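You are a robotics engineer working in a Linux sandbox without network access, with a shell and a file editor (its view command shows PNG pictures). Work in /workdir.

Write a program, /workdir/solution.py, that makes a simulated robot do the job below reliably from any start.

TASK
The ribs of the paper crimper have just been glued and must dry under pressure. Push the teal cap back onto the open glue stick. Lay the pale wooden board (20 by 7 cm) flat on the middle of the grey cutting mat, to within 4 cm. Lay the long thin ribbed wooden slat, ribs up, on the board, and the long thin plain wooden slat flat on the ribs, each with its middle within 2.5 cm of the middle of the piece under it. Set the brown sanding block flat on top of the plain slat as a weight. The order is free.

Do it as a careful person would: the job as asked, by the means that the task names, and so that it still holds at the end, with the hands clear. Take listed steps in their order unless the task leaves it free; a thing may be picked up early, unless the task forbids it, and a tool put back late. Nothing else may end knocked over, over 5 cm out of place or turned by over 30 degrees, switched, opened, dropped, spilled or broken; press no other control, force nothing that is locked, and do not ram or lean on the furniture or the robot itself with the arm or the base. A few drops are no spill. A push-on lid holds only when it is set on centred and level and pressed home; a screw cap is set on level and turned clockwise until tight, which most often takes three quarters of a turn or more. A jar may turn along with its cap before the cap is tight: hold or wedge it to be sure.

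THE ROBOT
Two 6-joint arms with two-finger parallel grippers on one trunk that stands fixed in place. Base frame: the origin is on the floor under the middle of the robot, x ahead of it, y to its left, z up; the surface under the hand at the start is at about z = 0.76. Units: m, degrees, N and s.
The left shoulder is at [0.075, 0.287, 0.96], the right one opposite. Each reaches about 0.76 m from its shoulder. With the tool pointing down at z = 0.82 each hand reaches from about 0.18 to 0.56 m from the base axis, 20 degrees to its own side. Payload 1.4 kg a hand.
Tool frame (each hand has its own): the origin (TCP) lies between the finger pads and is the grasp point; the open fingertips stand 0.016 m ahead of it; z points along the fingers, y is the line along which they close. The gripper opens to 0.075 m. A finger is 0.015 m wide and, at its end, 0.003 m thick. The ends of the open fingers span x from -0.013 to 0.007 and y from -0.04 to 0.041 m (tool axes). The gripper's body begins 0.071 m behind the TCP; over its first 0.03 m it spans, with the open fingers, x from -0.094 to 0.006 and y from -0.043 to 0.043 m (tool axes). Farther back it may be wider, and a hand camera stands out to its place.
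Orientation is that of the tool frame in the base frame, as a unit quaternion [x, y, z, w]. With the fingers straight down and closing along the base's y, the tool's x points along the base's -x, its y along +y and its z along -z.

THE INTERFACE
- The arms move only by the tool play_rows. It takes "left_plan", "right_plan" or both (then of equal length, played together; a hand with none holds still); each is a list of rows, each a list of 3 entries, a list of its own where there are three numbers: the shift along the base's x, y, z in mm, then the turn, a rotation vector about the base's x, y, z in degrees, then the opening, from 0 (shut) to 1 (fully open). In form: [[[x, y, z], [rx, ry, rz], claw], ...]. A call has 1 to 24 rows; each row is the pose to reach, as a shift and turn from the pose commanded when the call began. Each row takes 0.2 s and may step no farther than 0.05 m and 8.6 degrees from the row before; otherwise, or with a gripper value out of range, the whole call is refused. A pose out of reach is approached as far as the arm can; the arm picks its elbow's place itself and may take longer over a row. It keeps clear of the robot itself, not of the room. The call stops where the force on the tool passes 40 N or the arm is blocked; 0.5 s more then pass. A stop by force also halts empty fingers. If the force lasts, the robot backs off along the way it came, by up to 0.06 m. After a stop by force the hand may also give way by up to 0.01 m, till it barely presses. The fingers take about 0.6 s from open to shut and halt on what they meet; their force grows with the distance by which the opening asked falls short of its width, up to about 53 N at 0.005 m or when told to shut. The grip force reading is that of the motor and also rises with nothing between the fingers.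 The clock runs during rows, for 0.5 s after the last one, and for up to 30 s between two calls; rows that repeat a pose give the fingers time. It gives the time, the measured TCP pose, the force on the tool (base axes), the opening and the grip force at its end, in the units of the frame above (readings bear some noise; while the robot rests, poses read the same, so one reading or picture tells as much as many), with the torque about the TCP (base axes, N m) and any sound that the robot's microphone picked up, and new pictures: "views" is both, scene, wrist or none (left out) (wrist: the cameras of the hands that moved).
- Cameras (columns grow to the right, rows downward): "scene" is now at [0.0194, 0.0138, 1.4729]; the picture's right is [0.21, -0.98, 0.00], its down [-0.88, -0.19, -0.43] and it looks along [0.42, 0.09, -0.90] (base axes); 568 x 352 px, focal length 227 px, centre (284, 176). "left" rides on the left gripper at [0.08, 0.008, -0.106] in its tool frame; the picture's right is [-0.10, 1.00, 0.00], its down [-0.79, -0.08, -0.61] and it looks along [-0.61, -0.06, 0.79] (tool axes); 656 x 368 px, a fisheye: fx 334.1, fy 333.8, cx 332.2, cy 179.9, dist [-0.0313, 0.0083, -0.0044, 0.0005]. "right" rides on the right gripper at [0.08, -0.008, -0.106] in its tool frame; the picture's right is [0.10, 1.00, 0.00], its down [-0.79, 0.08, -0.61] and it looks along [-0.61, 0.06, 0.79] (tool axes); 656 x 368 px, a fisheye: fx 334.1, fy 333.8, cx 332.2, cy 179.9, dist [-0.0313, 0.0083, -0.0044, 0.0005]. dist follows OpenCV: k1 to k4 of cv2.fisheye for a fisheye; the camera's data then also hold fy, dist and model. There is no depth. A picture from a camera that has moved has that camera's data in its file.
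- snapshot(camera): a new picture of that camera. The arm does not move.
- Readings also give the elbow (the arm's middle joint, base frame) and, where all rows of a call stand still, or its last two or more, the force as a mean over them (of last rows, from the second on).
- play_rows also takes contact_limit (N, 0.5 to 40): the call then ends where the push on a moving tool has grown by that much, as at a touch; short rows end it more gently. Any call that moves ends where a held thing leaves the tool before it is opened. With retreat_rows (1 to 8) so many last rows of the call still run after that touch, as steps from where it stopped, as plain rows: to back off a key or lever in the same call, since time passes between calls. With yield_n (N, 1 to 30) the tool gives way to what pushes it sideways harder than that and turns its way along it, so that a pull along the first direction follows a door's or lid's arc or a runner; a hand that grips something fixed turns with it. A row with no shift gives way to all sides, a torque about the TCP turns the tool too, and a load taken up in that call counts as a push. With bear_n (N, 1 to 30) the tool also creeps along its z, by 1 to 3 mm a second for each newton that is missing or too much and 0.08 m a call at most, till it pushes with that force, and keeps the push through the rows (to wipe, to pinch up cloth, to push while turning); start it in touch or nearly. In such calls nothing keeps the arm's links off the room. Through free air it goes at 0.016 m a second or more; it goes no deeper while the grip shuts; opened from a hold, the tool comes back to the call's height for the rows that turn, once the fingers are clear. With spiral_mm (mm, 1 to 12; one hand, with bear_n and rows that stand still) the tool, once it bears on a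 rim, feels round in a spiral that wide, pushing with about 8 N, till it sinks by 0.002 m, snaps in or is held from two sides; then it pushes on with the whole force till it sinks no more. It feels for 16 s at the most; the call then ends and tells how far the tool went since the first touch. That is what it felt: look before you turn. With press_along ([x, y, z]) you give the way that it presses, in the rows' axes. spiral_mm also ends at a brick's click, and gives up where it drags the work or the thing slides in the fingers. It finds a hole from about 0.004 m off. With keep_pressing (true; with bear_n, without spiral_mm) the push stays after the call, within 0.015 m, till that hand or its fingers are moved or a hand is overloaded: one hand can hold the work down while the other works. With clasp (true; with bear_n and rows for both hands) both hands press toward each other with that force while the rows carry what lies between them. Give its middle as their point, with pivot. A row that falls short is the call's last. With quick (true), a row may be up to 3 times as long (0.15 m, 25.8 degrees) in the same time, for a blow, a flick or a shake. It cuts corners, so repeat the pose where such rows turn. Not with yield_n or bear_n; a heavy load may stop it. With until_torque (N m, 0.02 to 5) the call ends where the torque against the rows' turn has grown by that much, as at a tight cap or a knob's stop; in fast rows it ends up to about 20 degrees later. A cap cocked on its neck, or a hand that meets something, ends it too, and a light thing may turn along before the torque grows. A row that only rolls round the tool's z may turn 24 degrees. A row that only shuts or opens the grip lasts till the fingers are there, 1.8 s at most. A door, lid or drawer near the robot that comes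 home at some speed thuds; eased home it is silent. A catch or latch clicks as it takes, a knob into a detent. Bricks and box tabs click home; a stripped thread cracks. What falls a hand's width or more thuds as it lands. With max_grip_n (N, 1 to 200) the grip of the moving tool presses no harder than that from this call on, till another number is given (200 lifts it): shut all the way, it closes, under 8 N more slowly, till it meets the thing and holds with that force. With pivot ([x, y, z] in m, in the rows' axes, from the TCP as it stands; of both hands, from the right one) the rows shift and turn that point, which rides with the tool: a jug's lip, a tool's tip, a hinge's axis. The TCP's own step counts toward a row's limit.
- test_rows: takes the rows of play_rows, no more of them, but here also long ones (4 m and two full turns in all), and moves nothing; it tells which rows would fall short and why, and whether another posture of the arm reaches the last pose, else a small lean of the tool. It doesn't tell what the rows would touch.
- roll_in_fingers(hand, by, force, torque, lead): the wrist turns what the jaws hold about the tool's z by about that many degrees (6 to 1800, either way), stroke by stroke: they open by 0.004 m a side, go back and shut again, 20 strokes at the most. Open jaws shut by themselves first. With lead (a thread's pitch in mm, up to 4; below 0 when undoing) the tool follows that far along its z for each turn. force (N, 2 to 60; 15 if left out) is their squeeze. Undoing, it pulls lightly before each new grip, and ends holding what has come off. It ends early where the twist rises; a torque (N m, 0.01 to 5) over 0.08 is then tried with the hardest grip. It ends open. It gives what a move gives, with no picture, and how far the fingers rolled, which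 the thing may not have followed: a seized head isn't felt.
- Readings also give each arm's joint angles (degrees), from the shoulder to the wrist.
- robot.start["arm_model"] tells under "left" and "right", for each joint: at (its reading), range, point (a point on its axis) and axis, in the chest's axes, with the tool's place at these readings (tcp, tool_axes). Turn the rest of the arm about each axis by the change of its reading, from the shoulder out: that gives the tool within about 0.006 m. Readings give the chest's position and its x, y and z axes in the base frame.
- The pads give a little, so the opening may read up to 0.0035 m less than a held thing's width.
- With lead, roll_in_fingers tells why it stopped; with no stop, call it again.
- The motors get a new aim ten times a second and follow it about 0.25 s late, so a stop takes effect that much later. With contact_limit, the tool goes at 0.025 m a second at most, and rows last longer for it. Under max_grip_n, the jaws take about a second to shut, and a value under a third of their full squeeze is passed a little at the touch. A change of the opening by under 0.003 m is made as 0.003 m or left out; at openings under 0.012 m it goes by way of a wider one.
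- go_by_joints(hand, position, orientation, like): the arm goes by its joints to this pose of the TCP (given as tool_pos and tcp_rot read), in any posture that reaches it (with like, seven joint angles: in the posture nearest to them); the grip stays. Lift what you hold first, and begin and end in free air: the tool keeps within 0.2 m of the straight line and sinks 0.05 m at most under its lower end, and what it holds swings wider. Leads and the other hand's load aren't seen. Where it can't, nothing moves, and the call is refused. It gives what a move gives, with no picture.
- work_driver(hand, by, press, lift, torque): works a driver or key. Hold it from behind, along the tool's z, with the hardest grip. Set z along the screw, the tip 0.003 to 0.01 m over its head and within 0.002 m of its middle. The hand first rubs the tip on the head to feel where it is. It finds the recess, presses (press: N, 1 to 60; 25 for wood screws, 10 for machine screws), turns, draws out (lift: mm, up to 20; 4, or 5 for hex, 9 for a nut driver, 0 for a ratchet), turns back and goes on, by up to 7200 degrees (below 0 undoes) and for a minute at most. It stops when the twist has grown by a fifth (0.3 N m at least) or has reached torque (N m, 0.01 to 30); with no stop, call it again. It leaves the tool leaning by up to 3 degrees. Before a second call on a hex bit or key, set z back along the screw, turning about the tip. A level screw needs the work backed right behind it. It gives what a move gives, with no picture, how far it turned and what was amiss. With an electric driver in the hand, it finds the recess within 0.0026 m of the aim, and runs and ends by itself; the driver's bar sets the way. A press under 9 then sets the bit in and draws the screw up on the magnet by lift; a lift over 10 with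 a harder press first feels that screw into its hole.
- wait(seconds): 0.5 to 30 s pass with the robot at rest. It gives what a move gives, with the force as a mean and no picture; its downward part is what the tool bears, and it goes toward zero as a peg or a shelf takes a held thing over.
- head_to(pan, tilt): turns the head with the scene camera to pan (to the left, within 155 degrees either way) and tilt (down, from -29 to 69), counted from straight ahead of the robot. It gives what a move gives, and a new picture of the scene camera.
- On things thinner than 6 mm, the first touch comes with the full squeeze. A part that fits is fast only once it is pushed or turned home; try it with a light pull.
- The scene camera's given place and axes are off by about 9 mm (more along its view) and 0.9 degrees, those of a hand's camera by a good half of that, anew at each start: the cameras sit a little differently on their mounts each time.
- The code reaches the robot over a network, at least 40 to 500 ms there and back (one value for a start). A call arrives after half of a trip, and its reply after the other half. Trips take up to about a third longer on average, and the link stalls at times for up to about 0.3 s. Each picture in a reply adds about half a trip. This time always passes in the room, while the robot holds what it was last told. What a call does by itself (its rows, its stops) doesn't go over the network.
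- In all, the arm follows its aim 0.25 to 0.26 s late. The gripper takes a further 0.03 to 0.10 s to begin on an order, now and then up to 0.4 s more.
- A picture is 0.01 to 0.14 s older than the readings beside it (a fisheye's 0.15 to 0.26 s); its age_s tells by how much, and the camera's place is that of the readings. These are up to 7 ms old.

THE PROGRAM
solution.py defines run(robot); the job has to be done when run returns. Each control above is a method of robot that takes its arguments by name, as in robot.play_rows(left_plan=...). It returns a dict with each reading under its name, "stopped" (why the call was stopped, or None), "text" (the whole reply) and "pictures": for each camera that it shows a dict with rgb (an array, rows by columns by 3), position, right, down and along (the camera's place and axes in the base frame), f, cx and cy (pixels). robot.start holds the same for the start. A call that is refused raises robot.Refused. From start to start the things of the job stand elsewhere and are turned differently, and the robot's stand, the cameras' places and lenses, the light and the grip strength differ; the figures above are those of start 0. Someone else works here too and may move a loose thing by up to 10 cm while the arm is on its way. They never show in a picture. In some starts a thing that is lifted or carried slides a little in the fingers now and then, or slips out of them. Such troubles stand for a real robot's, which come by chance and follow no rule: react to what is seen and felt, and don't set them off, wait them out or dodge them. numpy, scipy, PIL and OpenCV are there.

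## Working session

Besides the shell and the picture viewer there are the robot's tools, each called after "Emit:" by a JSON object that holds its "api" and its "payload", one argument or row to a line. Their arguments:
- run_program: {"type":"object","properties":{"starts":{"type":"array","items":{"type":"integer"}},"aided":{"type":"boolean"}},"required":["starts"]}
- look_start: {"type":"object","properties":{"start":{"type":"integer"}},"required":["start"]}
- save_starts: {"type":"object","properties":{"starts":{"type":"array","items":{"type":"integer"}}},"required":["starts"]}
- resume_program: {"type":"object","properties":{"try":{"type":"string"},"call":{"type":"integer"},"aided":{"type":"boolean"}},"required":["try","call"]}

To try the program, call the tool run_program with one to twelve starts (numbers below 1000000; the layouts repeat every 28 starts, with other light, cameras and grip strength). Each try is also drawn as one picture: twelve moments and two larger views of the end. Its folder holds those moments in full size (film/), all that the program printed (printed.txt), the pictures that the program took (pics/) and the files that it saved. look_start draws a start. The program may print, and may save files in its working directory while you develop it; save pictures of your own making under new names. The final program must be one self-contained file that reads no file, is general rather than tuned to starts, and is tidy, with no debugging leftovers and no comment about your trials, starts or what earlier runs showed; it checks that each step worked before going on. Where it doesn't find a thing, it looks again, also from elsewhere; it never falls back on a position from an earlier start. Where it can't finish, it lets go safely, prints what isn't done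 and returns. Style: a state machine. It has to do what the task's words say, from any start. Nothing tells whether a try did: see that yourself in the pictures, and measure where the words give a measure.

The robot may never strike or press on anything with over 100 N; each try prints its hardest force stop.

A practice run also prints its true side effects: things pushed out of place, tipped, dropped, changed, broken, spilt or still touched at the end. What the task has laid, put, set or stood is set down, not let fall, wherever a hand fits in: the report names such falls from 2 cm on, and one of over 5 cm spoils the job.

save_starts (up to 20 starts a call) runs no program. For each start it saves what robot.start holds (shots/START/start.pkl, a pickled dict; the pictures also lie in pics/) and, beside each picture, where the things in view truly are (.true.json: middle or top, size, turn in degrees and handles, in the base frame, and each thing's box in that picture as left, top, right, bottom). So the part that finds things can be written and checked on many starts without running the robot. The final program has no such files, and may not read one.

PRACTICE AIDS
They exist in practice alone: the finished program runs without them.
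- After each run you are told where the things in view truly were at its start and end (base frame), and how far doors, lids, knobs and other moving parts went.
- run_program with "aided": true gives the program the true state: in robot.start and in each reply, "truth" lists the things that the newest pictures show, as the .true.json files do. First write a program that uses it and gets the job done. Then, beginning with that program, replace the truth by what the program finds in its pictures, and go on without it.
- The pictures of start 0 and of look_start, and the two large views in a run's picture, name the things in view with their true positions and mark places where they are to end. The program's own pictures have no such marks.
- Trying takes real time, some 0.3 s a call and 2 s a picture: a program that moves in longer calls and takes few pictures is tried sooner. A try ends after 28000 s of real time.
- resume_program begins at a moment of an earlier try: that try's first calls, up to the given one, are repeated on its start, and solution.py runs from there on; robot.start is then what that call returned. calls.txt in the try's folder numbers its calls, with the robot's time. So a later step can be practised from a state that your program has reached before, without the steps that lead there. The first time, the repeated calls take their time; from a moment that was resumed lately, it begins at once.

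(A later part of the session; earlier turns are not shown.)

```bash
cd /workdir; grep -B4 -A3 "not held" runs/038_start156/out.txt runs/040_start152/out.txt -h | cut -c1-170; cat runs/040_start163/out.txt | cut -c1-150 | head -32
```

```text
== ribbed slat right tilt 30 lean 0 off -95 cost 2.3 [ 0.717 -0.158  0.76 ] 46 -> [ 0.545 -0.079  0.774] 20 1s t=214 call 86
   look 19 r appro 316/317 j2.3 *ribbed[0.2 0.5 0.5 0.4 0. ] 
   look 20 r appro 211/212 j1.9 *ribbed[-0.1  0.1  0.5  0.1  0. ] 
   touch [ 0.7 -0.  -1.9] aim depth -13.1 F [-7.8 -0.8  2.6]
!! grasp Trouble('the ribbed slat is not held: the fingers are 0 mm apart') call 97
   look 21 s surve  ~ribbed63 
== ribbed slat right tilt 40 lean 0 off -111 cost 3.6 [ 0.767 -0.12   0.76 ] 45 -> [ 0.545 -0.079  0.774] 20 6s t=254 call 104
   look 22 r appro 209/210 j2.3 *ribbed[-0.9  2.2  0.5 -0.1  0. ] 
--
== ribbed slat right tilt 35 lean 0 off -66 cost 1.8 [ 0.691 -0.135  0.76 ] 44 -> [ 0.495 -0.015  0.774] 0 2s t=286 call 130
   look 29 r appro 365/366 j2.1 *ribbed[-1.1  0.9  0.5 -0.1  0. ] 
   look 30 r appro 227/227 j1.4 *ribbed[-1.1  0.2  0.5 -0.1  0. ] 
   touch [ 1.   1.1 -0.2] aim depth -11.1 F [1.9 0.2 4. ]
!! grasp Trouble('the ribbed slat is not held: the fingers are 0 mm apart') call 141
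   look 31 s surve  ~ribbed96 
== ribbed slat right tilt 40 lean 0 off -66 cost 2.7 [ 0.716 -0.228  0.76 ] 44 -> [ 0.495 -0.015  0.774] 0 5s t=329 call 148
   look 32 r appro 306/308 j1.0 *ribbed[-0.3  1.7  0.5 -0.3  0. ] 
   look 0 s surve  ['cap', 'glue stick']
   look 1 s surve  ['cap', 'glue stick']
   look 2 s surve  ['cap', 'glue stick']
   look 3 s surve  ['cap', 'glue stick']
   look 4 s surve  ['cap', 'glue stick']
   look 5 r searc 388/388 j14.1 ['cap', 'glue stick']
   look 6 l searc 429/439 j8.5 
== cap right tilt -0 lean 0 off -0 cost 0.7 [ 0.289 -0.064  0.762] -45 -> [ 0.235 -0.052  0.832] 0 11s t=53 call 15
   look 7 r appro 232/243 j1.2 *cap[0.6 0.3 0.  0.  0. ] 
   look 8 r appro 139/141 j1.3 *cap[0.5 0.3 0.  0.  0. ] 
   look 9 r grasp 98/98 j0.8 *cap[ 0.9 -0.7  0.4  0.   0. ] op24.8 
   look 10 r carry 190/195 j1.0 *cap[ 0.  -0.7 -0.4  0.   1. ] op24.8 
   look 11 r carry 207/215 j1.4 *cap[-0.1 -1.   0.5  0.   1. ] op24.8 
   look 12 r carry 352/364 j0.3 *cap[ 0.7 -0.7  0.4  0.   0. ] op24.8 
   look 13 r press 395/400 j1.4 *cap[ 0.1 -0.3  0.6  0.  15. ] op24.8 
   look 14 r press 364/370 j0.6 *cap[ 0.7 -0.8  0.5  0.  14. ] op24.8 
   touch [ 0.4 -0.6  0.2] aim depth -8.1 F [1.  2.5 4.4]
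   press [ 0.1 -0.3 -2.2] [ 1.1  1.5 -2. ] F [3.2 3.3 7.6]
   HEARD/STOP press_cap snap None 135.7 [array([ 0.7, -0.9, -0.6]), array([1.3, 2.1, 9.2])] [0.075, 0.0248]
   press [ 0.5  0.4 -3.5] [ 1.5  1.8 -2.3] F [1.3 2.1 9.2]
   look 15 r relea 332/346 j0.6 
   look 16 r relea 280/295 j0.5 
   placed (target-true) [1.1 0.9 0.  0.  0. ]
== board right tilt 20 lean 0 off -4 cost 0.2 [ 0.54  -0.121  0.762] -131 -> [ 0.474 -0.025  0.762] 170 40s t=150 call 67
   look 17 r appro 450/451 j1.2 *board[-0.4 -0.2  0.  -0.3  0. ] 
   look 18 r appro 386/386 j0.7 *board[-0.7 -0.4  0.  -0.4  0. ] 
   look 19 r grasp 280/280 j1.6 *board[-0.7 -0.6  0.2 -0.5  1. ] op59.2 
   look 20 r carry 208/219 j1.7 *board[-0.6 -0.7 -0.6  0.1  2. ] op59.2 
   look 21 r carry 207/208 j0.8 *board[-0.6 -0.4 -0.4 -0.1  1. ] op59.2 
   look 22 r set_d 191/194 j0.3 *board[ 0.2  0.1 -0.7  0.1  0. ] op59.2 
   touch [ 0.1 -0.1 -0.5] aim depth -10.1 F [-1.7 -2.4  2.2]
   look 23 r relea 302/302 j0.8 *board[ 0.4 -0.4  0.   0.1  0. ] 
```

Emit:
{"api": "run_program", "payload": {
  "starts": [168,169,170,171,172,173,174,175,176,177,178,179],
  "aided": true
}}

```text
start 168: the program ran to its end; ended at 478 s after 234 calls; force stops 0; side effects: none; picture: runs/041_start168/film.png
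truly, at the start (base frame, m): glue stick middle [0.377, -0.049, 0.806], turned -26.0 degrees; scrap board middle [0.427, -0.136, 0.768], turned -153.0 degrees; cutting mat top [0.446, 0.019, 0.762], turned -45.0 degrees; three-rib crimper slat middle [0.612, -0.062, 0.762], turned 45.0 degrees; spare slat middle [0.359, 0.261, 0.762], turned 45.0 degrees; sanding block middle [0.443, 0.122, 0.777], turned 43.0 degrees; glue stick cap middle [0.262, -0.021, 0.774], turned -45.0 degrees; cutting mat middle [0.446, 0.019, 0.761], turned -45.0 degrees; ballpoint pen middle [0.629, -0.371, 0.768], turned -144.0 degrees; finished prop bag middle [0.601, 0.53, 0.783]
truly, at the end (base frame, m): glue stick middle [0.377, -0.049, 0.806], turned -26.0 degrees; scrap board middle [0.456, 0.029, 0.768], turned 160.0 degrees; three-rib crimper slat middle [0.455, 0.029, 0.776], turned -20.0 degrees; spare slat middle [0.454, 0.029, 0.78], turned -19.0 degrees; sanding block middle [0.452, 0.03, 0.797], turned -19.0 degrees; glue stick cap middle [0.377, -0.049, 0.844], turned 0.0 degrees
truly, parts that move: pen button slides from 0 (shut) to 5 (open) mm: -0 at the start, -0 to -0 on the way, -0 at the end; spring clamp arm turns from 0 (shut) to 36 (open) degrees: -0 at the start, -0 to -0 on the way, -0 at the end; spring clamp arm turns from 0 (shut) to 36 (open) degrees: -0 at the start, -0 to -0 on the way, -0 at the end; spring clamp arm turns from 0 (shut) to 36 (open) degrees: -0 at the start, -0 to -0 on the way, -0 at the end
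Done: the cap is on, and the board, both slats and the block are stacked on the mat.

start 169: the program ran to its end; ended at 433 s after 242 calls; force stops 0; side effects: none; picture: runs/041_start169/film.png
truly, at the start (base frame, m): glue stick middle [0.392, 0.072, 0.806], turned -90.0 degrees; scrap board middle [0.482, -0.166, 0.768], turned 35.0 degrees; cutting mat top [0.517, 0.019, 0.762], turned -45.0 degrees; three-rib crimper slat middle [0.731, -0.16, 0.762], turned 45.0 degrees; spare slat middle [0.385, 0.142, 0.762], turned 45.0 degrees; sanding block middle [0.598, 0.078, 0.777], turned 16.0 degrees; glue stick cap middle [0.332, -0.021, 0.774], turned -45.0 degrees; cutting mat middle [0.517, 0.019, 0.761], turned -45.0 degrees
truly, at the end (base frame, m): glue stick middle [0.392, 0.072, 0.806], turned -90.0 degrees; scrap board middle [0.503, 0.019, 0.768], turned 31.0 degrees; three-rib crimper slat middle [0.501, 0.019, 0.776], turned 31.0 degrees; spare slat middle [0.5, 0.018, 0.78], turned -150.0 degrees; sanding block middle [0.5, 0.018, 0.797], turned 31.0 degrees; glue stick cap middle [0.392, 0.072, 0.844], turned -45.0 degrees
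truly, parts that move: pen button slides from 0 (shut) to 5 (open) mm: -0 at the start, -0 to -0 on the way, -0 at the end; spring clamp arm turns from 0 (shut) to 36 (open) degrees: -0 at the start, -0 to -0 on the way, -0 at the end; spring clamp arm turns from 0 (shut) to 36 (open) degrees: -0 at the start, -0 to -0 on the way, -0 at the end; spring clamp arm turns from 0 (shut) to 36 (open) degrees: -0 at the start, -0 to -0 on the way, -0 at the end
Done: the cap is on, and the board, both slats and the block are stacked on the mat.

start 170: the program ran to its end; ended at 386 s after 206 calls; force stops 0; side effects: none; picture: runs/041_start170/film.png
truly, at the start (base frame, m): glue stick middle [0.283, -0.107, 0.806], turned 60.0 degrees; scrap board middle [0.457, -0.165, 0.768], turned 50.0 degrees; cutting mat top [0.482, -0.017, 0.762], turned -45.0 degrees; three-rib crimper slat middle [0.583, -0.164, 0.762], turned 45.0 degrees; spare slat middle [0.32, 0.089, 0.762], turned 45.0 degrees; sanding block middle [0.477, 0.091, 0.777], turned -21.0 degrees; glue stick cap middle [0.297, -0.057, 0.774], turned -45.0 degrees; cutting mat middle [0.482, -0.017, 0.761], turned -45.0 degrees
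truly, at the end (base frame, m): glue stick middle [0.284, -0.109, 0.806], turned 61.0 degrees; scrap board middle [0.482, -0.018, 0.768], turned 0.0 degrees; three-rib crimper slat middle [0.481, -0.017, 0.776], turned 1.0 degrees; spare slat middle [0.479, -0.017, 0.78], turned 0.0 degrees; sanding block middle [0.476, -0.017, 0.797], turned 0.0 degrees; glue stick cap middle [0.284, -0.109, 0.844], turned -58.0 degrees
truly, parts that move: pen button slides from 0 (shut) to 5 (open) mm: -0 at the start, -0 to -0 on the way, -0 at the end; spring clamp arm turns from 0 (shut) to 36 (open) degrees: -0 at the start, -0 to -0 on the way, -0 at the end; spring clamp arm turns from 0 (shut) to 36 (open) degrees: -0 at the start, -0 to -0 on the way, -0 at the end; spring clamp arm turns from 0 (shut) to 36 (open) degrees: -0 at the start, -0 to -0 on the way, -0 at the end
Done: the cap is on, and the board, both slats and the block are stacked on the mat.

start 171: the program ran to its end; ended at 457 s after 263 calls; force stops 0; side effects: none; picture: runs/041_start171/film.png
truly, at the start (base frame, m): glue stick middle [0.513, 0.105, 0.806], turned -107.0 degrees; scrap board middle [0.488, -0.066, 0.768], turned 58.0 degrees; cutting mat top [0.517, 0.019, 0.762], turned -45.0 degrees; three-rib crimper slat middle [0.616, -0.278, 0.762], turned 45.0 degrees; spare slat middle [0.379, 0.205, 0.762], turned 45.0 degrees; sanding block middle [0.598, 0.209, 0.777], turned 81.0 degrees; glue stick cap middle [0.332, -0.021, 0.774], turned -45.0 degrees; cutting mat middle [0.517, 0.019, 0.761], turned -45.0 degrees
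truly, at the end (base frame, m): glue stick middle [0.514, 0.105, 0.806], turned -107.0 degrees; scrap board middle [0.517, 0.004, 0.768], turned 1.0 degrees; three-rib crimper slat middle [0.516, 0.004, 0.776], turned 1.0 degrees; spare slat middle [0.515, 0.005, 0.78], turned 1.0 degrees; sanding block middle [0.515, 0.003, 0.797], turned -179.0 degrees
truly, parts that move: pen button slides from 0 (shut) to 5 (open) mm: -0 at the start, -0 to -0 on the way, -0 at the end; spring clamp arm turns from 0 (shut) to 36 (open) degrees: -0 at the start, -0 to -0 on the way, -0 at the end; spring clamp arm turns from 0 (shut) to 36 (open) degrees: -0 at the start, -0 to -0 on the way, -0 at the end; spring clamp arm turns from 0 (shut) to 36 (open) degrees: -0 at the start, -0 to -0 on the way, -0 at the end
Done: the cap is on, and the board, both slats and the block are stacked on the mat.

start 172: the program ran to its end; ended at 368 s after 213 calls; force stops 0; side effects: none; picture: runs/041_start172/film.png
truly, at the start (base frame, m): glue stick middle [0.544, 0.087, 0.806], turned 154.0 degrees; scrap board middle [0.45, -0.146, 0.768], turned -33.0 degrees; cutting mat top [0.517, 0.019, 0.762], turned -45.0 degrees; three-rib crimper slat middle [0.601, -0.196, 0.762], turned 45.0 degrees; spare slat middle [0.346, 0.202, 0.762], turned 45.0 degrees; sanding block middle [0.486, 0.155, 0.777], turned -164.0 degrees; glue stick cap middle [0.332, -0.021, 0.774], turned -45.0 degrees; cutting mat middle [0.517, 0.019, 0.761], turned -45.0 degrees
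truly, at the end (base frame, m): glue stick middle [0.544, 0.087, 0.806], turned 154.0 degrees; scrap board middle [0.505, 0.007, 0.768], turned 9.0 degrees; three-rib crimper slat middle [0.504, 0.007, 0.776], turned 9.0 degrees; spare slat middle [0.505, 0.009, 0.78], turned 9.0 degrees; sanding block middle [0.505, 0.007, 0.797], turned -170.0 degrees
truly, parts that move: pen button slides from 0 (shut) to 5 (open) mm: -0 at the start, -0 to -0 on the way, -0 at the end; spring clamp arm turns from 0 (shut) to 36 (open) degrees: -0 at the start, -0 to -0 on the way, -0 at the end; spring clamp arm turns from 0 (shut) to 36 (open) degrees: -0 at the start, -0 to -0 on the way, -0 at the end; spring clamp arm turns from 0 (shut) to 36 (open) degrees: -0 at the start, -0 to -0 on the way, -0 at the end
Done: the cap is on, and the board, both slats and the block are stacked on the mat.

start 173: the program ran to its end; ended at 427 s after 235 calls; force stops 0; side effects: none; picture: runs/041_start173/film.png
truly, at the start (base frame, m): glue stick middle [0.346, -0.028, 0.806], turned 134.0 degrees; scrap board middle [0.411, -0.186, 0.768], turned -43.0 degrees; cutting mat top [0.482, -0.017, 0.762], turned -45.0 degrees; three-rib crimper slat middle [0.645, -0.19, 0.762], turned 45.0 degrees; spare slat middle [0.273, 0.106, 0.762], turned 45.0 degrees; sanding block middle [0.583, 0.091, 0.777], turned 158.0 degrees; glue stick cap middle [0.297, -0.057, 0.774], turned -45.0 degrees; cutting mat middle [0.482, -0.017, 0.761], turned -45.0 degrees; ballpoint pen middle [0.665, -0.406, 0.768], turned -144.0 degrees
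truly, at the end (base frame, m): glue stick middle [0.346, -0.027, 0.806], turned 134.0 degrees; scrap board middle [0.48, -0.017, 0.768], turned -30.0 degrees; cutting mat top [0.482, -0.017, 0.762], turned -45.0 degrees; three-rib crimper slat middle [0.478, -0.019, 0.776], turned -30.0 degrees; spare slat middle [0.479, -0.02, 0.78], turned 150.0 degrees; sanding block middle [0.478, -0.018, 0.797], turned 150.0 degrees; glue stick cap middle [0.346, -0.027, 0.844], turned -45.0 degrees
truly, parts that move: pen button slides from 0 (shut) to 5 (open) mm: -0 at the start, -0 to -0 on the way, -0 at the end; spring clamp arm turns from 0 (shut) to 36 (open) degrees: -0 at the start, -0 to -0 on the way, -0 at the end; spring clamp arm turns from 0 (shut) to 36 (open) degrees: -0 at the start, -0 to -0 on the way, -0 at the end; spring clamp arm turns from 0 (shut) to 36 (open) degrees: -0 at the start, -0 to -0 on the way, -0 at the end
Done: the cap is on, and the board, both slats and the block are stacked on the mat.

start 174: the program ran to its end; ended at 405 s after 222 calls; force stops 0; side effects: none; picture: runs/041_start174/film.png
truly, at the start (base frame, m): glue stick middle [0.316, -0.077, 0.806], turned -98.0 degrees; scrap board middle [0.46, -0.238, 0.768], turned -107.0 degrees; cutting mat top [0.482, -0.088, 0.762], turned -45.0 degrees; three-rib crimper slat middle [0.577, -0.325, 0.762], turned 45.0 degrees; spare slat middle [0.369, 0.075, 0.762], turned 45.0 degrees; sanding block middle [0.564, -0.045, 0.777], turned 40.0 degrees; glue stick cap middle [0.297, -0.127, 0.774], turned -45.0 degrees; cutting mat middle [0.482, -0.088, 0.761], turned -45.0 degrees
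truly, at the end (base frame, m): glue stick middle [0.316, -0.077, 0.806], turned -98.0 degrees; scrap board middle [0.47, -0.096, 0.768], turned -50.0 degrees; cutting mat top [0.482, -0.088, 0.762], turned -45.0 degrees; three-rib crimper slat middle [0.471, -0.096, 0.776], turned -51.0 degrees; spare slat middle [0.471, -0.096, 0.78], turned 130.0 degrees; sanding block middle [0.47, -0.095, 0.797], turned -50.0 degrees; glue stick cap middle [0.316, -0.077, 0.844], turned 14.0 degrees; cutting mat middle [0.482, -0.088, 0.761], turned -45.0 degrees
truly, parts that move: pen button slides from 0 (shut) to 5 (open) mm: -0 at the start, -0 to -0 on the way, -0 at the end; spring clamp arm turns from 0 (shut) to 36 (open) degrees: -0 at the start, -0 to -0 on the way, -0 at the end; spring clamp arm turns from 0 (shut) to 36 (open) degrees: -0 at the start, -0 to -0 on the way, -0 at the end; spring clamp arm turns from 0 (shut) to 36 (open) degrees: -0 at the start, -0 to -0 on the way, -0 at the end
Done: the cap is on, and the board, both slats and the block are stacked on the mat.

start 175: the program ran to its end; ended at 313 s after 125 calls; force stops 0; side effects: none; picture: runs/041_start175/film.png
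truly, at the start (base frame, m): glue stick middle [0.313, -0.06, 0.806], turned -43.0 degrees; scrap board middle [0.533, -0.096, 0.768], turned 105.0 degrees; cutting mat top [0.552, -0.017, 0.762], turned -45.0 degrees; three-rib crimper slat middle [0.677, -0.294, 0.762], turned 45.0 degrees; spare slat middle [0.346, 0.062, 0.762], turned 45.0 degrees; sanding block middle [0.6, 0.157, 0.777], turned 126.0 degrees; glue stick cap middle [0.368, -0.057, 0.774], turned -45.0 degrees; cutting mat middle [0.552, -0.017, 0.761], turned -45.0 degrees
truly, at the end (base frame, m): glue stick middle [0.313, -0.06, 0.806], turned -43.0 degrees; scrap board middle [0.552, -0.017, 0.768], turned 160.0 degrees; cutting mat top [0.552, -0.017, 0.762], turned -45.0 degrees; three-rib crimper slat middle [0.771, -0.274, 0.762], turned 47.0 degrees; spare slat middle [0.346, 0.062, 0.762], turned 45.0 degrees; sanding block middle [0.6, 0.157, 0.777], turned 126.0 degrees; glue stick cap middle [0.313, -0.06, 0.844], turned -15.0 degrees
truly, parts that move: pen button slides from 0 (shut) to 5 (open) mm: -0 at the start, -0 to -0 on the way, -0 at the end
DECIDE: there is no way to move the ribbed slat
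DECIDE: there is no way to move the ribbed slat
Not done: the ribbed slat is not in its place; the plain slat is not in its place; the sanding block is not in its place

start 176: the program ran to its end; ended at 590 s after 321 calls; force stops 0; side effects: none; picture: runs/041_start176/film.png
truly, at the start (base frame, m): glue stick middle [0.503, -0.003, 0.806], turned -44.0 degrees; scrap board middle [0.474, -0.114, 0.768], turned 154.0 degrees; cutting mat top [0.517, 0.019, 0.762], turned -45.0 degrees; three-rib crimper slat middle [0.68, -0.186, 0.762], turned 45.0 degrees; spare slat middle [0.312, 0.093, 0.762], turned 45.0 degrees; sanding block middle [0.574, 0.085, 0.777], turned -177.0 degrees; glue stick cap middle [0.332, -0.021, 0.774], turned -45.0 degrees; cutting mat middle [0.517, 0.019, 0.761], turned -45.0 degrees; ballpoint pen middle [0.7, -0.371, 0.768], turned -144.0 degrees
truly, at the end (base frame, m): glue stick middle [0.522, -0.027, 0.806], turned -42.0 degrees; scrap board middle [0.491, 0.019, 0.768], turned -149.0 degrees; three-rib crimper slat middle [0.492, 0.02, 0.776], turned 31.0 degrees; spare slat middle [0.492, 0.022, 0.78], turned 31.0 degrees; sanding block middle [0.49, 0.021, 0.797], turned -149.0 degrees
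truly, parts that move: pen button slides from 0 (shut) to 5 (open) mm: -0 at the start, -0 to -0 on the way, -0 at the end; spring clamp arm turns from 0 (shut) to 36 (open) degrees: -0 at the start, -0 to -0 on the way, -0 at the end; spring clamp arm turns from 0 (shut) to 36 (open) degrees: -0 at the start, -0 to -0 on the way, -0 at the end; spring clamp arm turns from 0 (shut) to 36 (open) degrees: -0 at the start, -0 to -0 on the way, -0 at the end
Done: the cap is on, and the board, both slats and the block are stacked on the mat.

start 177: the program ran to its end; ended at 415 s after 215 calls; force stops 0; side effects: none; picture: runs/041_start177/film.png
truly, at the start (base frame, m): glue stick middle [0.321, -0.075, 0.806], turned -129.0 degrees; scrap board middle [0.456, -0.144, 0.768], turned -141.0 degrees; cutting mat top [0.517, 0.019, 0.762], turned -45.0 degrees; three-rib crimper slat middle [0.771, -0.112, 0.762], turned 45.0 degrees; spare slat middle [0.286, 0.138, 0.762], turned 45.0 degrees; sanding block middle [0.578, 0.12, 0.777], turned 102.0 degrees; glue stick cap middle [0.332, -0.021, 0.774], turned -45.0 degrees; cutting mat middle [0.517, 0.019, 0.761], turned -45.0 degrees
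truly, at the end (base frame, m): glue stick middle [0.321, -0.075, 0.806], turned -129.0 degrees; scrap board middle [0.516, 0.018, 0.768], turned 170.0 degrees; cutting mat top [0.517, 0.019, 0.762], turned -45.0 degrees; three-rib crimper slat middle [0.517, 0.018, 0.776], turned -10.0 degrees; spare slat middle [0.518, 0.018, 0.78], turned -10.0 degrees; sanding block middle [0.517, 0.017, 0.797], turned 170.0 degrees; glue stick cap middle [0.321, -0.075, 0.844], turned -60.0 degrees
truly, parts that move: pen button slides from 0 (shut) to 5 (open) mm: -0 at the start, -0 to -0 on the way, -0 at the end; spring clamp arm turns from 0 (shut) to 36 (open) degrees: -0 at the start, -0 to -0 on the way, -0 at the end; spring clamp arm turns from 0 (shut) to 36 (open) degrees: -0 at the start, -0 to -0 on the way, -0 at the end; spring clamp arm turns from 0 (shut) to 36 (open) degrees: -0 at the start, -0 to -0 on the way, -0 at the end
Done: the cap is on, and the board, both slats and the block are stacked on the mat.

start 178: the program ran to its end; ended at 402 s after 225 calls; force stops 0; side effects: none; picture: runs/041_start178/film.png
truly, at the start (base frame, m): glue stick middle [0.385, 0.021, 0.806], turned 3.0 degrees; scrap board middle [0.491, -0.085, 0.768], turned -142.0 degrees; cutting mat top [0.482, 0.054, 0.762], turned -45.0 degrees; three-rib crimper slat middle [0.692, -0.052, 0.762], turned 45.0 degrees; spare slat middle [0.314, 0.242, 0.762], turned 45.0 degrees; sanding block middle [0.566, 0.131, 0.777], turned 176.0 degrees; glue stick cap middle [0.297, 0.014, 0.774], turned -45.0 degrees; cutting mat middle [0.482, 0.054, 0.761], turned -45.0 degrees
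truly, at the end (base frame, m): glue stick middle [0.386, 0.021, 0.806], turned 2.0 degrees; scrap board middle [0.481, 0.039, 0.768], turned -69.0 degrees; cutting mat top [0.482, 0.054, 0.762], turned -45.0 degrees; three-rib crimper slat middle [0.482, 0.041, 0.776], turned 111.0 degrees; spare slat middle [0.481, 0.039, 0.78], turned -69.0 degrees; sanding block middle [0.481, 0.041, 0.797], turned 111.0 degrees; glue stick cap middle [0.386, 0.021, 0.844], turned -74.0 degrees
truly, parts that move: pen button slides from 0 (shut) to 5 (open) mm: -0 at the start, -0 to -0 on the way, -0 at the end; spring clamp arm turns from 0 (shut) to 36 (open) degrees: -0 at the start, -0 to -0 on the way, -0 at the end; spring clamp arm turns from 0 (shut) to 36 (open) degrees: -0 at the start, -0 to -0 on the way, -0 at the end; spring clamp arm turns from 0 (shut) to 36 (open) degrees: -0 at the start, -0 to -0 on the way, -0 at the end
Done: the cap is on, and the board, both slats and the block are stacked on the mat.

start 179: the program ran to its end; ended at 439 s after 217 calls; force stops 0; side effects: none; picture: runs/041_start179/film.png
truly, at the start (base frame, m): glue stick middle [0.351, -0.095, 0.806], turned -158.0 degrees; scrap board middle [0.492, -0.116, 0.768], turned 32.0 degrees; cutting mat top [0.482, -0.017, 0.762], turned -45.0 degrees; three-rib crimper slat middle [0.705, -0.091, 0.762], turned 45.0 degrees; spare slat middle [0.337, 0.185, 0.762], turned 45.0 degrees; sanding block middle [0.467, 0.074, 0.777], turned -96.0 degrees; glue stick cap middle [0.297, -0.057, 0.774], turned -45.0 degrees; cutting mat middle [0.482, -0.017, 0.761], turned -45.0 degrees; ballpoint pen middle [0.665, -0.406, 0.768], turned -144.0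 degrees
truly, at the end (base frame, m): glue stick middle [0.351, -0.095, 0.806], turned -158.0 degrees; scrap board middle [0.463, -0.035, 0.768], turned -10.0 degrees; three-rib crimper slat middle [0.461, -0.036, 0.776], turned -10.0 degrees; spare slat middle [0.461, -0.035, 0.78], turned -10.0 degrees; sanding block middle [0.459, -0.035, 0.797], turned -10.0 degrees; glue stick cap middle [0.351, -0.095, 0.844], turned -121.0 degrees
truly, parts that move: pen button slides from 0 (shut) to 5 (open) mm: -0 at the start, -0 to -0 on the way, -0 at the end; spring clamp arm turns from 0 (shut) to 36 (open) degrees: -0 at the start, -0 to -0 on the way, -0 at the end; spring clamp arm turns from 0 (shut) to 36 (open) degrees: -0 at the start, -0 to -0 on the way, -0 at the end; spring clamp arm turns from 0 (shut) to 36 (open) degrees: -0 at the start, -0 to -0 on the way, -0 at the end
Done: the cap is on, and the board, both slats and the block are stacked on the mat.
```

```bash
cd /workdir && ls && wc -l src/*.py && cat mk_final.sh mk_dev.sh && ls runs 2>/dev/null | tail -5
```

```text
__pycache__
dev
ik.py
kin.py
mk_dev.sh
mk_final.sh
mk_truth.sh
mont.py
old
pics
runs
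shots
solution.py
src
start0
summ.py
  150 src/a_geometry.py
  221 src/b_camera.py
  124 src/c_0things.py
  109 src/c_mat.py
  197 src/d_arm.py
  420 src/e_planning.py
  104 src/f_motion.py
  198 src/g_0finding.py
  226 src/g_sight.py
  370 src/h_job.py
 2119 total
cd /workdir; cat src/*.py > solution.py; python3 -m py_compile solution.py
cd /workdir; cat src/*.py dev/tracer.py > solution.py; python3 -m py_compile solution.py
041_start175
041_start176
041_start177
041_start178
041_start179
```

```bash
cd /workdir && cat src/e_planning.py
```

```text
# ---------------------------------------------------------------- planning

HOVER = 0.04
SAFE_HEIGHT = 0.875
CARRY_GAP = 0.022
LEG_LENGTH = 0.13
CAP_TILT = 15
TILTS = (0, 8, 14, 20, 25, 30, 35, 40, 45)
PAD_MIDDLE = np.array([-0.001, 0, 0.01])
TIP_CORNERS = np.array([[7.1, 1.7, 12.9], [5.0, 0, 15.7], [-6.4, 0, 16.1]]) / 1000
TIP_SKIN = 0.0014
TIP_CLEARANCE = 0.004
BOARD_TOLERANCE = 0.036
STICK_LEEWAY = 0.037
OVERHANG_ROOM = 0.025
MOST_SWING = 8
DETOUR_COST = 6.0
CLIMB_COST = 4.0


class Trouble(Exception):
    """A step did not work."""


@dataclass
class Body:
    """Points in the tool's frame, with the room that each needs and how far each sinks if a held thing swings."""

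    points: np.ndarray
    margins: np.ndarray
    sags: np.ndarray = 0.0
    headroom: float = CARRY_GAP

    @staticmethod
    def of_hand(opening):
        z = np.array([16, 8, 0, -10, -20, -32, -45, -58, -70])
        back, thick = np.interp(-z, (-16, 23, 70), (-7, -36, -72)), np.interp(-z, (-16, 14, 58), (3, 7, 24))
        finger = np.concatenate([np.stack([7 + k * (back - 7), thick, z], 1) for k in (0, 0.5, 1)]) / 1000
        fingers = np.r_[on_finger(finger, 1, opening), on_finger(finger, -1, opening)]
        housing = combinations(np.linspace(-0.094, 0.01, 5), np.linspace(-0.046, 0.046, 5), (-0.071, -0.105))
        camera = np.array([[0.05, 0, -0.125], [0.086, 0, -0.113]])
        return Body(np.r_[fingers, housing, camera],
                    np.r_[0.0055 - 0.08 * fingers[:, 2], np.full(len(housing), 0.014), 0.03, 0.032])

    def carrying(self, thing, held):
        """A flat thing may slide down by its own height before it is lost."""
        cloud = held.apply(thing.cloud)
        return Body(np.r_[self.points, cloud], np.r_[self.margins, np.full(len(cloud), 0.01)],
                    np.r_[0 * self.margins, 0.5 * norm(cloud - PAD_MIDDLE)],
                    max(CARRY_GAP, 0 if thing.round else thing.height + 0.003))

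    def tighter(self, share):
        return replace(self, margins=share * self.margins, headroom=share * self.headroom)


def tips_below(axes, opening):
    """How far the fingertips reach under the TCP."""
    tips = np.r_[on_finger(TIP_CORNERS, 1, opening), on_finger(TIP_CORNERS, -1, opening)]
    return TIP_SKIN - (axes[..., 2, :] @ tips.T).min(-1)


def ways_to_hold(thing, leaning):
    """Tool poses in the thing's frame, and how awkward each is."""
    reach = max(thing.length / 2 - (0.013 if thing.width < 0.03 else 0.035), 0)
    offsets = np.linspace(-reach, reach, 1 + 2 * round(reach / 0.015))
    yaws = np.arange(-180, 180, 15) if thing.round else (0, 180)
    steepest = np.degrees(np.arcsin(min((thing.height - 0.003) / thing.width, 0.33))) if leaning else 0
    yaw, tilt, lean, offset = combinations(yaws, TILTS, np.unique(steepest * np.linspace(-1, 1, 7)), offsets).T
    axes = tool_axes(yaw, tilt, lean)
    places = offset[:, None] * X - axes @ PAD_MIDDLE
    places[:, 2] = np.where(lean == 0, thing.tips_at, 0.001) + tips_below(axes, thing.opening)
    droop = offset / (0.08 if thing.width < 0.03 else 0.2 * thing.length)
    return Pose(places, axes), droop ** 2 + ((tilt - 14) / 20) ** 2 + (lean / 8) ** 2


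def rate(arm, tools, body, obstacles):
    """Cost of coming down to each tool pose; infinite where the arm or the hand doesn't get there."""
    spare = np.minimum(arm.joints_for(tools)[1], arm.joints_for(tools.shifted(HOVER * Z))[1])
    cost = np.full(spare.shape, np.inf)
    within = spare > 2
    points = tools[within].apply(body.points)
    room = np.full(points.shape[:-1], 1.0)
    for obstacle in [*obstacles, arm.platform()]:
        room = np.minimum(room, np.maximum(obstacle.gap(points), points[..., 2] - obstacle.top))
    room = (room - body.margins).min(-1)
    cost[within] = np.where(room > 0, (4 / spare[within]) ** 2 + 2 * np.maximum(1 - room / 0.012, 0), np.inf)
    return cost


def in_the_way(thing, others):
    return [other for other in besides(thing, others) if other.top > thing.bottom + 0.0025]


@dataclass
class Transfer:
    """Which arm takes which thing how, and where it puts it."""

    arm: Arm
    thing: Thing
    grasp: Pose
    target: Pose
    cost: float

    @property
    def body(self):
        return Body.of_hand(self.thing.width).carrying(self.thing, self.grasp.inverse())

    def dearer(self, more):
        return replace(self, cost=self.cost + more)


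def cheapest_first(transfers):
    return sorted(transfers, key=lambda transfer: transfer.cost)


class Picks:
    """The ways in which the arms can take a thing where it lies; with no pose, anywhere."""

    def __init__(self, arms, thing, others, leaning=False):
        self.thing, self.hand = thing, Body.of_hand(thing.opening)
        grasps, awkward = ways_to_hold(thing, leaning)
        self.options = []
        for arm in arms:
            cost = awkward
            if thing.pose is not None:
                cost = cost + rate(arm, thing.pose @ grasps, self.hand, in_the_way(thing, others))
            if np.isfinite(cost).any():
                self.options.append((arm, grasps[np.isfinite(cost)], cost[np.isfinite(cost)]))

    def to(self, target, others, least_gap=0.01):
        """The transfers to the target, cheapest first."""
        placed = self.thing.at(target)
        obstacles = in_the_way(placed, others)
        if any(placed.gap_to(obstacle) < least_gap for obstacle in obstacles):
            return []
        transfers = []
        for (arm, grasps, cost), flip in itertools.product(self.options, (0,) if placed.round else (0, 180)):
            pose = target.turned(Z, flip)
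            cost = cost + rate(arm, pose @ grasps, self.hand, obstacles)
            transfers += [Transfer(arm, self.thing, grasps[k], pose, cost[k])
                          for k in np.argsort(cost)[:3] if cost[k] < np.inf]
        return cheapest_first(transfers)

    def cost_to(self, target, others):
        return min((transfer.cost for transfer in self.to(target, others)), default=np.inf)


def capping_transfers(arms, cap, stick, others):
    """Transfers of the cap to its seat; the cap's own turn is free."""
    picks, transfers = Picks(arms, cap, others), []
    seats = Pose(stick.pose.p + SEAT * Z, turn(Z, np.arange(-180, 180, 15)))
    for arm, grasps, costs in picks.options:
        for k in np.argsort(costs)[:60]:
            tools = seats @ grasps[k]
            tipped = seats @ tipped_cap(grasps[k], CAP_TILT) @ grasps[k]
            pressing = tools.shifted(-0.05 * Z)
            cost = costs[k] + sum(rate(arm, poses, picks.hand, []) for poses in (tools, pressing, tipped))
            cost += (wrap(tool_angles(grasps[k].R)[0] + seats.yaw - bearing(stick.pose.p - arm.base)) / 25) ** 2
            if cost.min() < np.inf:
                transfers.append(Transfer(arm, cap, grasps[k], seats[cost.argmin()], cost.min()))
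    return cheapest_first(transfers)


def tipped_cap(grasp, degrees):
    """The cap's own turn about the middle of its rim when the hand is tilted farther."""
    return Pose(np.zeros(3), turn(grasp.R[:, 1], -degrees))


def stack_on(board_pose):
    """The four pieces as they are to lie."""
    bottoms = np.cumsum([0] + [thing.height for thing in STACK])
    return [thing.at(board_pose.shifted(bottom * Z)) for thing, bottom in zip(STACK, bottoms)]


def lane(board_pose):
    """The room that the stack needs."""
    return replace(BOARD, length=RIBBED.length + 0.01, width=BOARD.width + 0.03, pose=board_pose)


def stick_spots(mat, stick, home, board, loose):
    """Where the glue stick might stand while the stack is built, with the cost of taking it there and home."""
    along, across = board.R[:, 0], board.R[:, 1] * np.sign((home - board.p) @ board.R[:, 1])
    cramped = (max(0.016 - lane(board).gap(home + STICK_LEEWAY * across), 0) / 0.003) ** 2
    spots = [(cramped, stick)]
    shifts = [(1, STICK_LEEWAY * across)] + [(2, 0.12 * across + ahead * along) for ahead in (0, -0.07, 0.07)]
    for transfers, shift in shifts:
        standing = stick.at(Pose(home + shift, stick.pose.R))
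        if on_mat(mat, standing.pose.p, 0.015) and all(standing.gap_to(thing) > 0.01 for thing in loose):
            spots.append((cramped + transfers * DETOUR_COST, standing))
    return spots[:3]


def plan_layout(arms, mat, scene, level, stick_home):
    """Where the board is to lie and where the glue stick is to stand, so that all that is left can be stacked."""
    stick, pieces = scene[STICK.name], [scene[thing.name] for thing in STACK]
    boards = [(0.0, scene[BOARD.name].pose, level)] if level else []
    if level < 2:
        shifts = [np.zeros(3), *(radius * heading(angle) for radius in (0.014, 0.026) for angle in range(0, 360, 45))]
        for shift, yaw in itertools.product(shifts, range(-90, 90, 10)):
            cost = DETOUR_COST * level + (norm(shift) / 0.022) ** 2 + (yaw / 60) ** 2
            boards.append((cost, Pose(mat.p + shift, turn(Z, yaw)), 0))
    layouts = []
    for cost, board, done in boards:
        cost += DETOUR_COST / 2 * sum(lane(board).gap_to(piece) < 0 for piece in pieces[max(done, 1):])
        layouts += [(cost + more, board, done, standing)
                    for more, standing in stick_spots(mat, stick, stick_home, board, pieces)]
    direct = [Picks(arms, piece, [stick]) for piece in pieces]
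    regrasped = [Picks(arms, thing, []) for thing in STACK]
    least = [min([DETOUR_COST] + [cost.min() for _, _, cost in picks.options]) for picks in direct]
    rated, bound = [], np.inf
    for cost, board, done, standing in sorted(layouts, key=lambda layout: layout[0]):
        cost, obstacle, moves = cost + sum(least[done:]), [replace(standing, length=0.031, width=0.031)], []
        for k, placed in list(enumerate(stack_on(board)))[done:]:
            if cost < bound:
                transfers = direct[k].to(placed.pose, obstacle)
                step = transfers[0].cost if transfers else np.inf
                if step > DETOUR_COST + least[k]:
                    step = min(step, DETOUR_COST + least[k] + regrasped[k].cost_to(placed.pose, obstacle))
                cost += step - least[k]
                moves += transfers[:1]
        if cost < bound:
            rated.append((cost, board, standing, moves))
            bound = min(bound, cost + CLIMB_COST)
    best, best_cost = None, np.inf
    for cost, board, standing, moves in sorted(rated, key=lambda layout: layout[0])[:30]:
        for move in moves:
            if cost < best_cost and climbs(move, standing, mat):
                cost += CLIMB_COST
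        if cost < best_cost:
            best, best_cost = (board, standing), cost
    if best is None:
        raise Trouble("there is no way to build the stack")
    return best


def climbs(transfer, stick, mat):
    """Whether the thing would have to be carried over the glue stick."""
    way, cost = whole_route(transfer, [stick], mat)
    return cost == np.inf or (way @ transfer.grasp.inverse()).p[:, 2].max() > MAT_TOP + 0.07


def homing_transfers(arms, stick, home, others):
    """Transfers that take the glue stick back to where it stood, or as near as there is room."""
    picks, transfers = Picks(arms, stick, others), []
    for radius, angle in [(0, 0), *combinations((0.02, 0.03, STICK_LEEWAY, 0.042), range(0, 360, 15))]:
        standing = stick.at(Pose(home + radius * heading(angle), stick.pose.R))
        gap = min(standing.gap_to(other) for other in in_the_way(standing, others))
        cost = (radius / 0.02) ** 2 + max(0.015 - gap, 0) / 0.003
        transfers += [transfer.dearer(cost) for transfer in picks.to(standing.pose, others, 0.004)[:1]]
    return cheapest_first(transfers)


def parking_transfers(arms, mat, thing, others, board):
    """Transfers to free spots on the mat from which the thing can go onto the stack later."""
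    final = next(placed for placed in stack_on(board) if placed.name == thing.name)
    stick = [other for other in others if other.name == STICK.name]
    picks = Picks(arms, thing, others, leaning=True)
    spots = []
    for x, y, yaw in combinations(*(np.arange(0.04 - half, half - 0.03, 0.03) for half in MAT_HALF), range(0, 180, 15)):
        spot = mat @ level_pose(x, y, 0, yaw)
        spots.append((apart(spot, thing.pose) / 0.15 + abs(wrap(spot.yaw - thing.pose.yaw, 180)) / 90, thing.at(spot)))
    neighbours = besides(thing, others) + ([] if thing.name == BOARD.name else [lane(board)])
    transfers, tried = [], 0
    for effort, parked in sorted(spots, key=lambda spot: spot[0]):
        overhang = (abs(mat.inverse().apply(parked.pose.apply(parked.corners))[:, :2]) - MAT_HALF).max()
        if overhang > thing.length / 8 or any(parked.gap_to(other) < 0.02 for other in neighbours):
            continue
        there = picks.to(parked.pose, others)
        onward = Picks(arms, parked, others).cost_to(final.pose, stick) if there else np.inf
        transfers += [transfer.dearer(effort + min(onward, 50)) for transfer in there[:1]]
        tried += 1 if onward == np.inf else 8
        if tried > 400:
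            break
    return cheapest_first(transfers)


def route(arm, start, goal, body, obstacles, floor, mat):
    """A low, short and free way between two tool poses, by one point between; with its cost.

    The poses begin and end straight over `start` and `goal`, as high as is needed there.
    """
    first, last = (np.r_[pose.p, tool_angles(pose.R)] for pose in (start, goal))
    for end in (first, last):
        facing = bearing(end[:3] - arm.base)
        end[3] = facing + wrap(end[3] - facing)
    asides = [np.zeros(3), *(radius * heading(angle) for radius in (0.06, 0.12, 0.19) for angle in range(0, 360, 45))]
    turns = ((0, 0), (25, 0), (-25, 0), (50, 0), (-50, 0), (0, 12))
    vias = (first + last) / 2 + np.array([[*aside, yaw, tilt, 0] for aside in asides for yaw, tilt in turns])[:, None]
    u = np.linspace(0, 1, 16)[:, None]
    ways = np.concatenate([first + u * (vias - first), vias + u[1:] * (last - vias)], 1)
    poses = Pose(ways[..., :3], tool_axes(*np.moveaxis(ways[..., 3:], -1, 0)))
    points = poses.apply(body.points)
    travel = np.cumsum(norm(np.diff(points, axis=1, prepend=points[:, :1])).max(-1), 1)
    margins = body.margins + np.minimum(0.3 * np.minimum(travel, travel[:, -1:] - travel), 0.012)[..., None]
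    needed = np.full(margins.shape, floor)
    for obstacle in [*obstacles, arm.platform()]:
        over = obstacle.top + np.maximum(body.headroom, body.margins) + body.sags * (obstacle.name == STICK.name)
        needed = np.where(obstacle.gap(points) < margins, np.maximum(needed, over), needed)
    heights = poses.p[..., 2] + np.maximum(needed - points[..., 2], 0).max(-1)
    ramps = 1.5 * np.maximum(abs(travel[:, :, None] - travel[:, None]) - 0.015, 0)
    heights = (heights[:, None] - ramps).max(-1)
    heights = np.minimum(np.maximum.accumulate(heights, 1), np.maximum.accumulate(heights[:, ::-1], 1)[:, ::-1])
    poses = Pose(np.dstack([poses.p[..., :2], heights]), poses.R)
    costs = 30 * (heights - ways[..., 2]).max(1) + 3 * travel[:, -1] + (vias[:, 0, 4] - vias[0, 0, 4]) / 30
    if mat is not None:
        costs += 10 * np.maximum(abs(mat.inverse().apply(points)[..., :2]) - MAT_HALF, 0).max((2, 3)).mean(1)
    spare = arm.joints_for(poses)[1]
    at_start = arm.joints_for(start)[1]
    costs[spare.min(1) < min(0.5, at_start - 0.8 * abs(at_start))] = np.inf
    return poses[costs.argmin()], costs.min()


def carrying_route(transfer, start, goal, others, mat):
    return route(transfer.arm, start, goal, transfer.body, besides(transfer.thing, others), MAT_TOP + CARRY_GAP, mat)


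def drawing_out(transfer, others):
    """The level shift that takes the thing from under the platform, which overhangs the table."""
    thing, arm = transfer.thing, transfer.arm
    along = thing.pose.R[:, 0] * np.sign(thing.pose.R[0, 0])
    shifts = np.array([distance * way for distance in np.arange(0, 0.15, 0.01) for way in (along, unit(along + X), X)])
    poses = thing.pose.shifted(shifts)[:]
    clear = arm.platform().gap(poses.apply(thing.corners)).min(-1) > OVERHANG_ROOM
    if not clear[0]:
        clear &= rate(arm, poses @ transfer.grasp, transfer.body, in_the_way(thing, others)) < np.inf
    return shifts[clear.argmax()]


def whole_route(transfer, others, mat):
    start = transfer.thing.pose.shifted(drawing_out(transfer, others))
    return carrying_route(transfer, start @ transfer.grasp, transfer.target @ transfer.grasp, others, mat)


def legs(start, way, thing):
    """The way in stretches after each of which the thing in the hand is worth another look."""
    steps = way.minus(Pose(np.r_[[start.p], way.p[:-1]], np.r_[[start.R], way.R[:-1]]))
    travel = np.cumsum(norm(steps[:, :3]) + np.radians(norm(steps[:, 3:])) * thing.length / 4)
    leg = (0.999 * travel / (travel[-1] + 1e-9) * np.ceil(travel[-1] / LEG_LENGTH)).astype(int)
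    return [way[leg == k] for k in np.unique(leg)]


def easiest(transfers, others, mat):
    """The transfer that is best with its way counted in; None if none has a way."""
    best, best_cost = None, np.inf
    for k, transfer in enumerate(transfers[:16]):
        if best is None or (k < 6 and transfer.cost < best_cost - 2):
            cost = transfer.cost + whole_route(transfer, others, mat)[1]
            if cost < best_cost:
                best, best_cost = transfer, cost
    return best


def viewpoint(arm, point, yaw):
    """A pose high over all things from which the hand's camera sees the point well; None if there is none."""
    to_face = wrap(bearing(point - arm.base) - yaw)
    turned, tilt, distance = combinations((0, 0.5, 1), range(0, 41, 5), np.arange(0.24, 0.5, 0.02)).T
    axes = tool_axes(yaw + turned * to_face, tilt)
    sight = arm.mount.R @ turn(X, 13) @ Z
    poses = Pose(point - rotate(axes, arm.mount.p + distance[:, None] * sight), axes)
    fits = (arm.joints_for(poses)[1] > 4) & (poses.p[:, 2] > SAFE_HEIGHT + 0.02)
    costs = np.where(fits, distance / 0.04 + tilt / 20 + turned * abs(to_face) / 30, np.inf)
    return poses[costs.argmin()] if fits.any() else None


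def lookouts(mat):
    """Points for the hands to look at: the two sides of the mat, its middle, and all round it."""
    rings = ((0.12, (0, 180)), (0.03, (0, 180)), (0.24, range(0, 360, 45)))
    return [mat.apply(radius * heading(angle)) for radius, angles in rings for angle in angles]


def seated_grasp(thing, tool, planned):
    """The tool's pose in the thing's frame once the shut pads have squared and centred the thing."""
    measured = thing.pose.inverse() @ tool
    yaw, _, lean = tool_angles(planned.R)
    axes = tool_axes(yaw, tool_angles(measured.R)[1], lean)
    across = heading(yaw + 90)
    return Pose(measured.p - across * (across @ (measured.p + axes @ PAD_MIDDLE)), axes)


def swing(thing, grasp, first):
    """How far a flat thing has turned between the pads since it was first grasped."""
    return 0.0 if thing.round else to_rotvec(first.R.T @ grasp.R)[1]


def unswung(thing, grasp, first):
    """The grasp that a thing which has swung comes back to as it lands on a bare top."""
    pads = Pose(PAD_MIDDLE, np.eye(3))
    return grasp @ pads.turned(Y, -swing(thing, grasp, first)) @ pads.inverse()


def displacement(before, after):
    """How far the ends of a thing have moved."""
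    askew = 0 if before.round else norm(np.cross(before.pose.R[:, 0], after.pose.R[:, 0]))
    return norm(before.pose.p - after.pose.p) + askew * before.length / 2


def stacked(scene, mat):
    """How many pieces lie as they should, from the board up."""
    board = scene.get(BOARD.name)
    if board is None or apart(board.pose, mat) > BOARD_TOLERANCE or board.bottom > MAT_TOP + 0.001:
        return 0
    for level, (aside, askew) in enumerate(((0.012, 10), (0.005, 2.5), (0.0065, 15)), 1):
        if STACK[level].name not in scene:
            return level
        offset = place_on(scene, level).inverse() @ scene[STACK[level].name].pose
        if (abs(offset.p) > (0.016, aside, 0.001)).any() or abs(wrap(offset.yaw, 180)) > askew:
            return level
    return len(STACK)


def place_on(scene, level):
    """Where the piece of this level belongs, on the pieces as they lie."""
    under = scene[STACK[level - 1].name]
    place = under.pose.shifted(under.height * Z)
    if STACK[level] is BLOCK:
        across = place.R[:, 1]
        place = place.shifted(0.6 * across * (across @ (scene[RIBBED.name].pose.p - place.p)))
    return place
```

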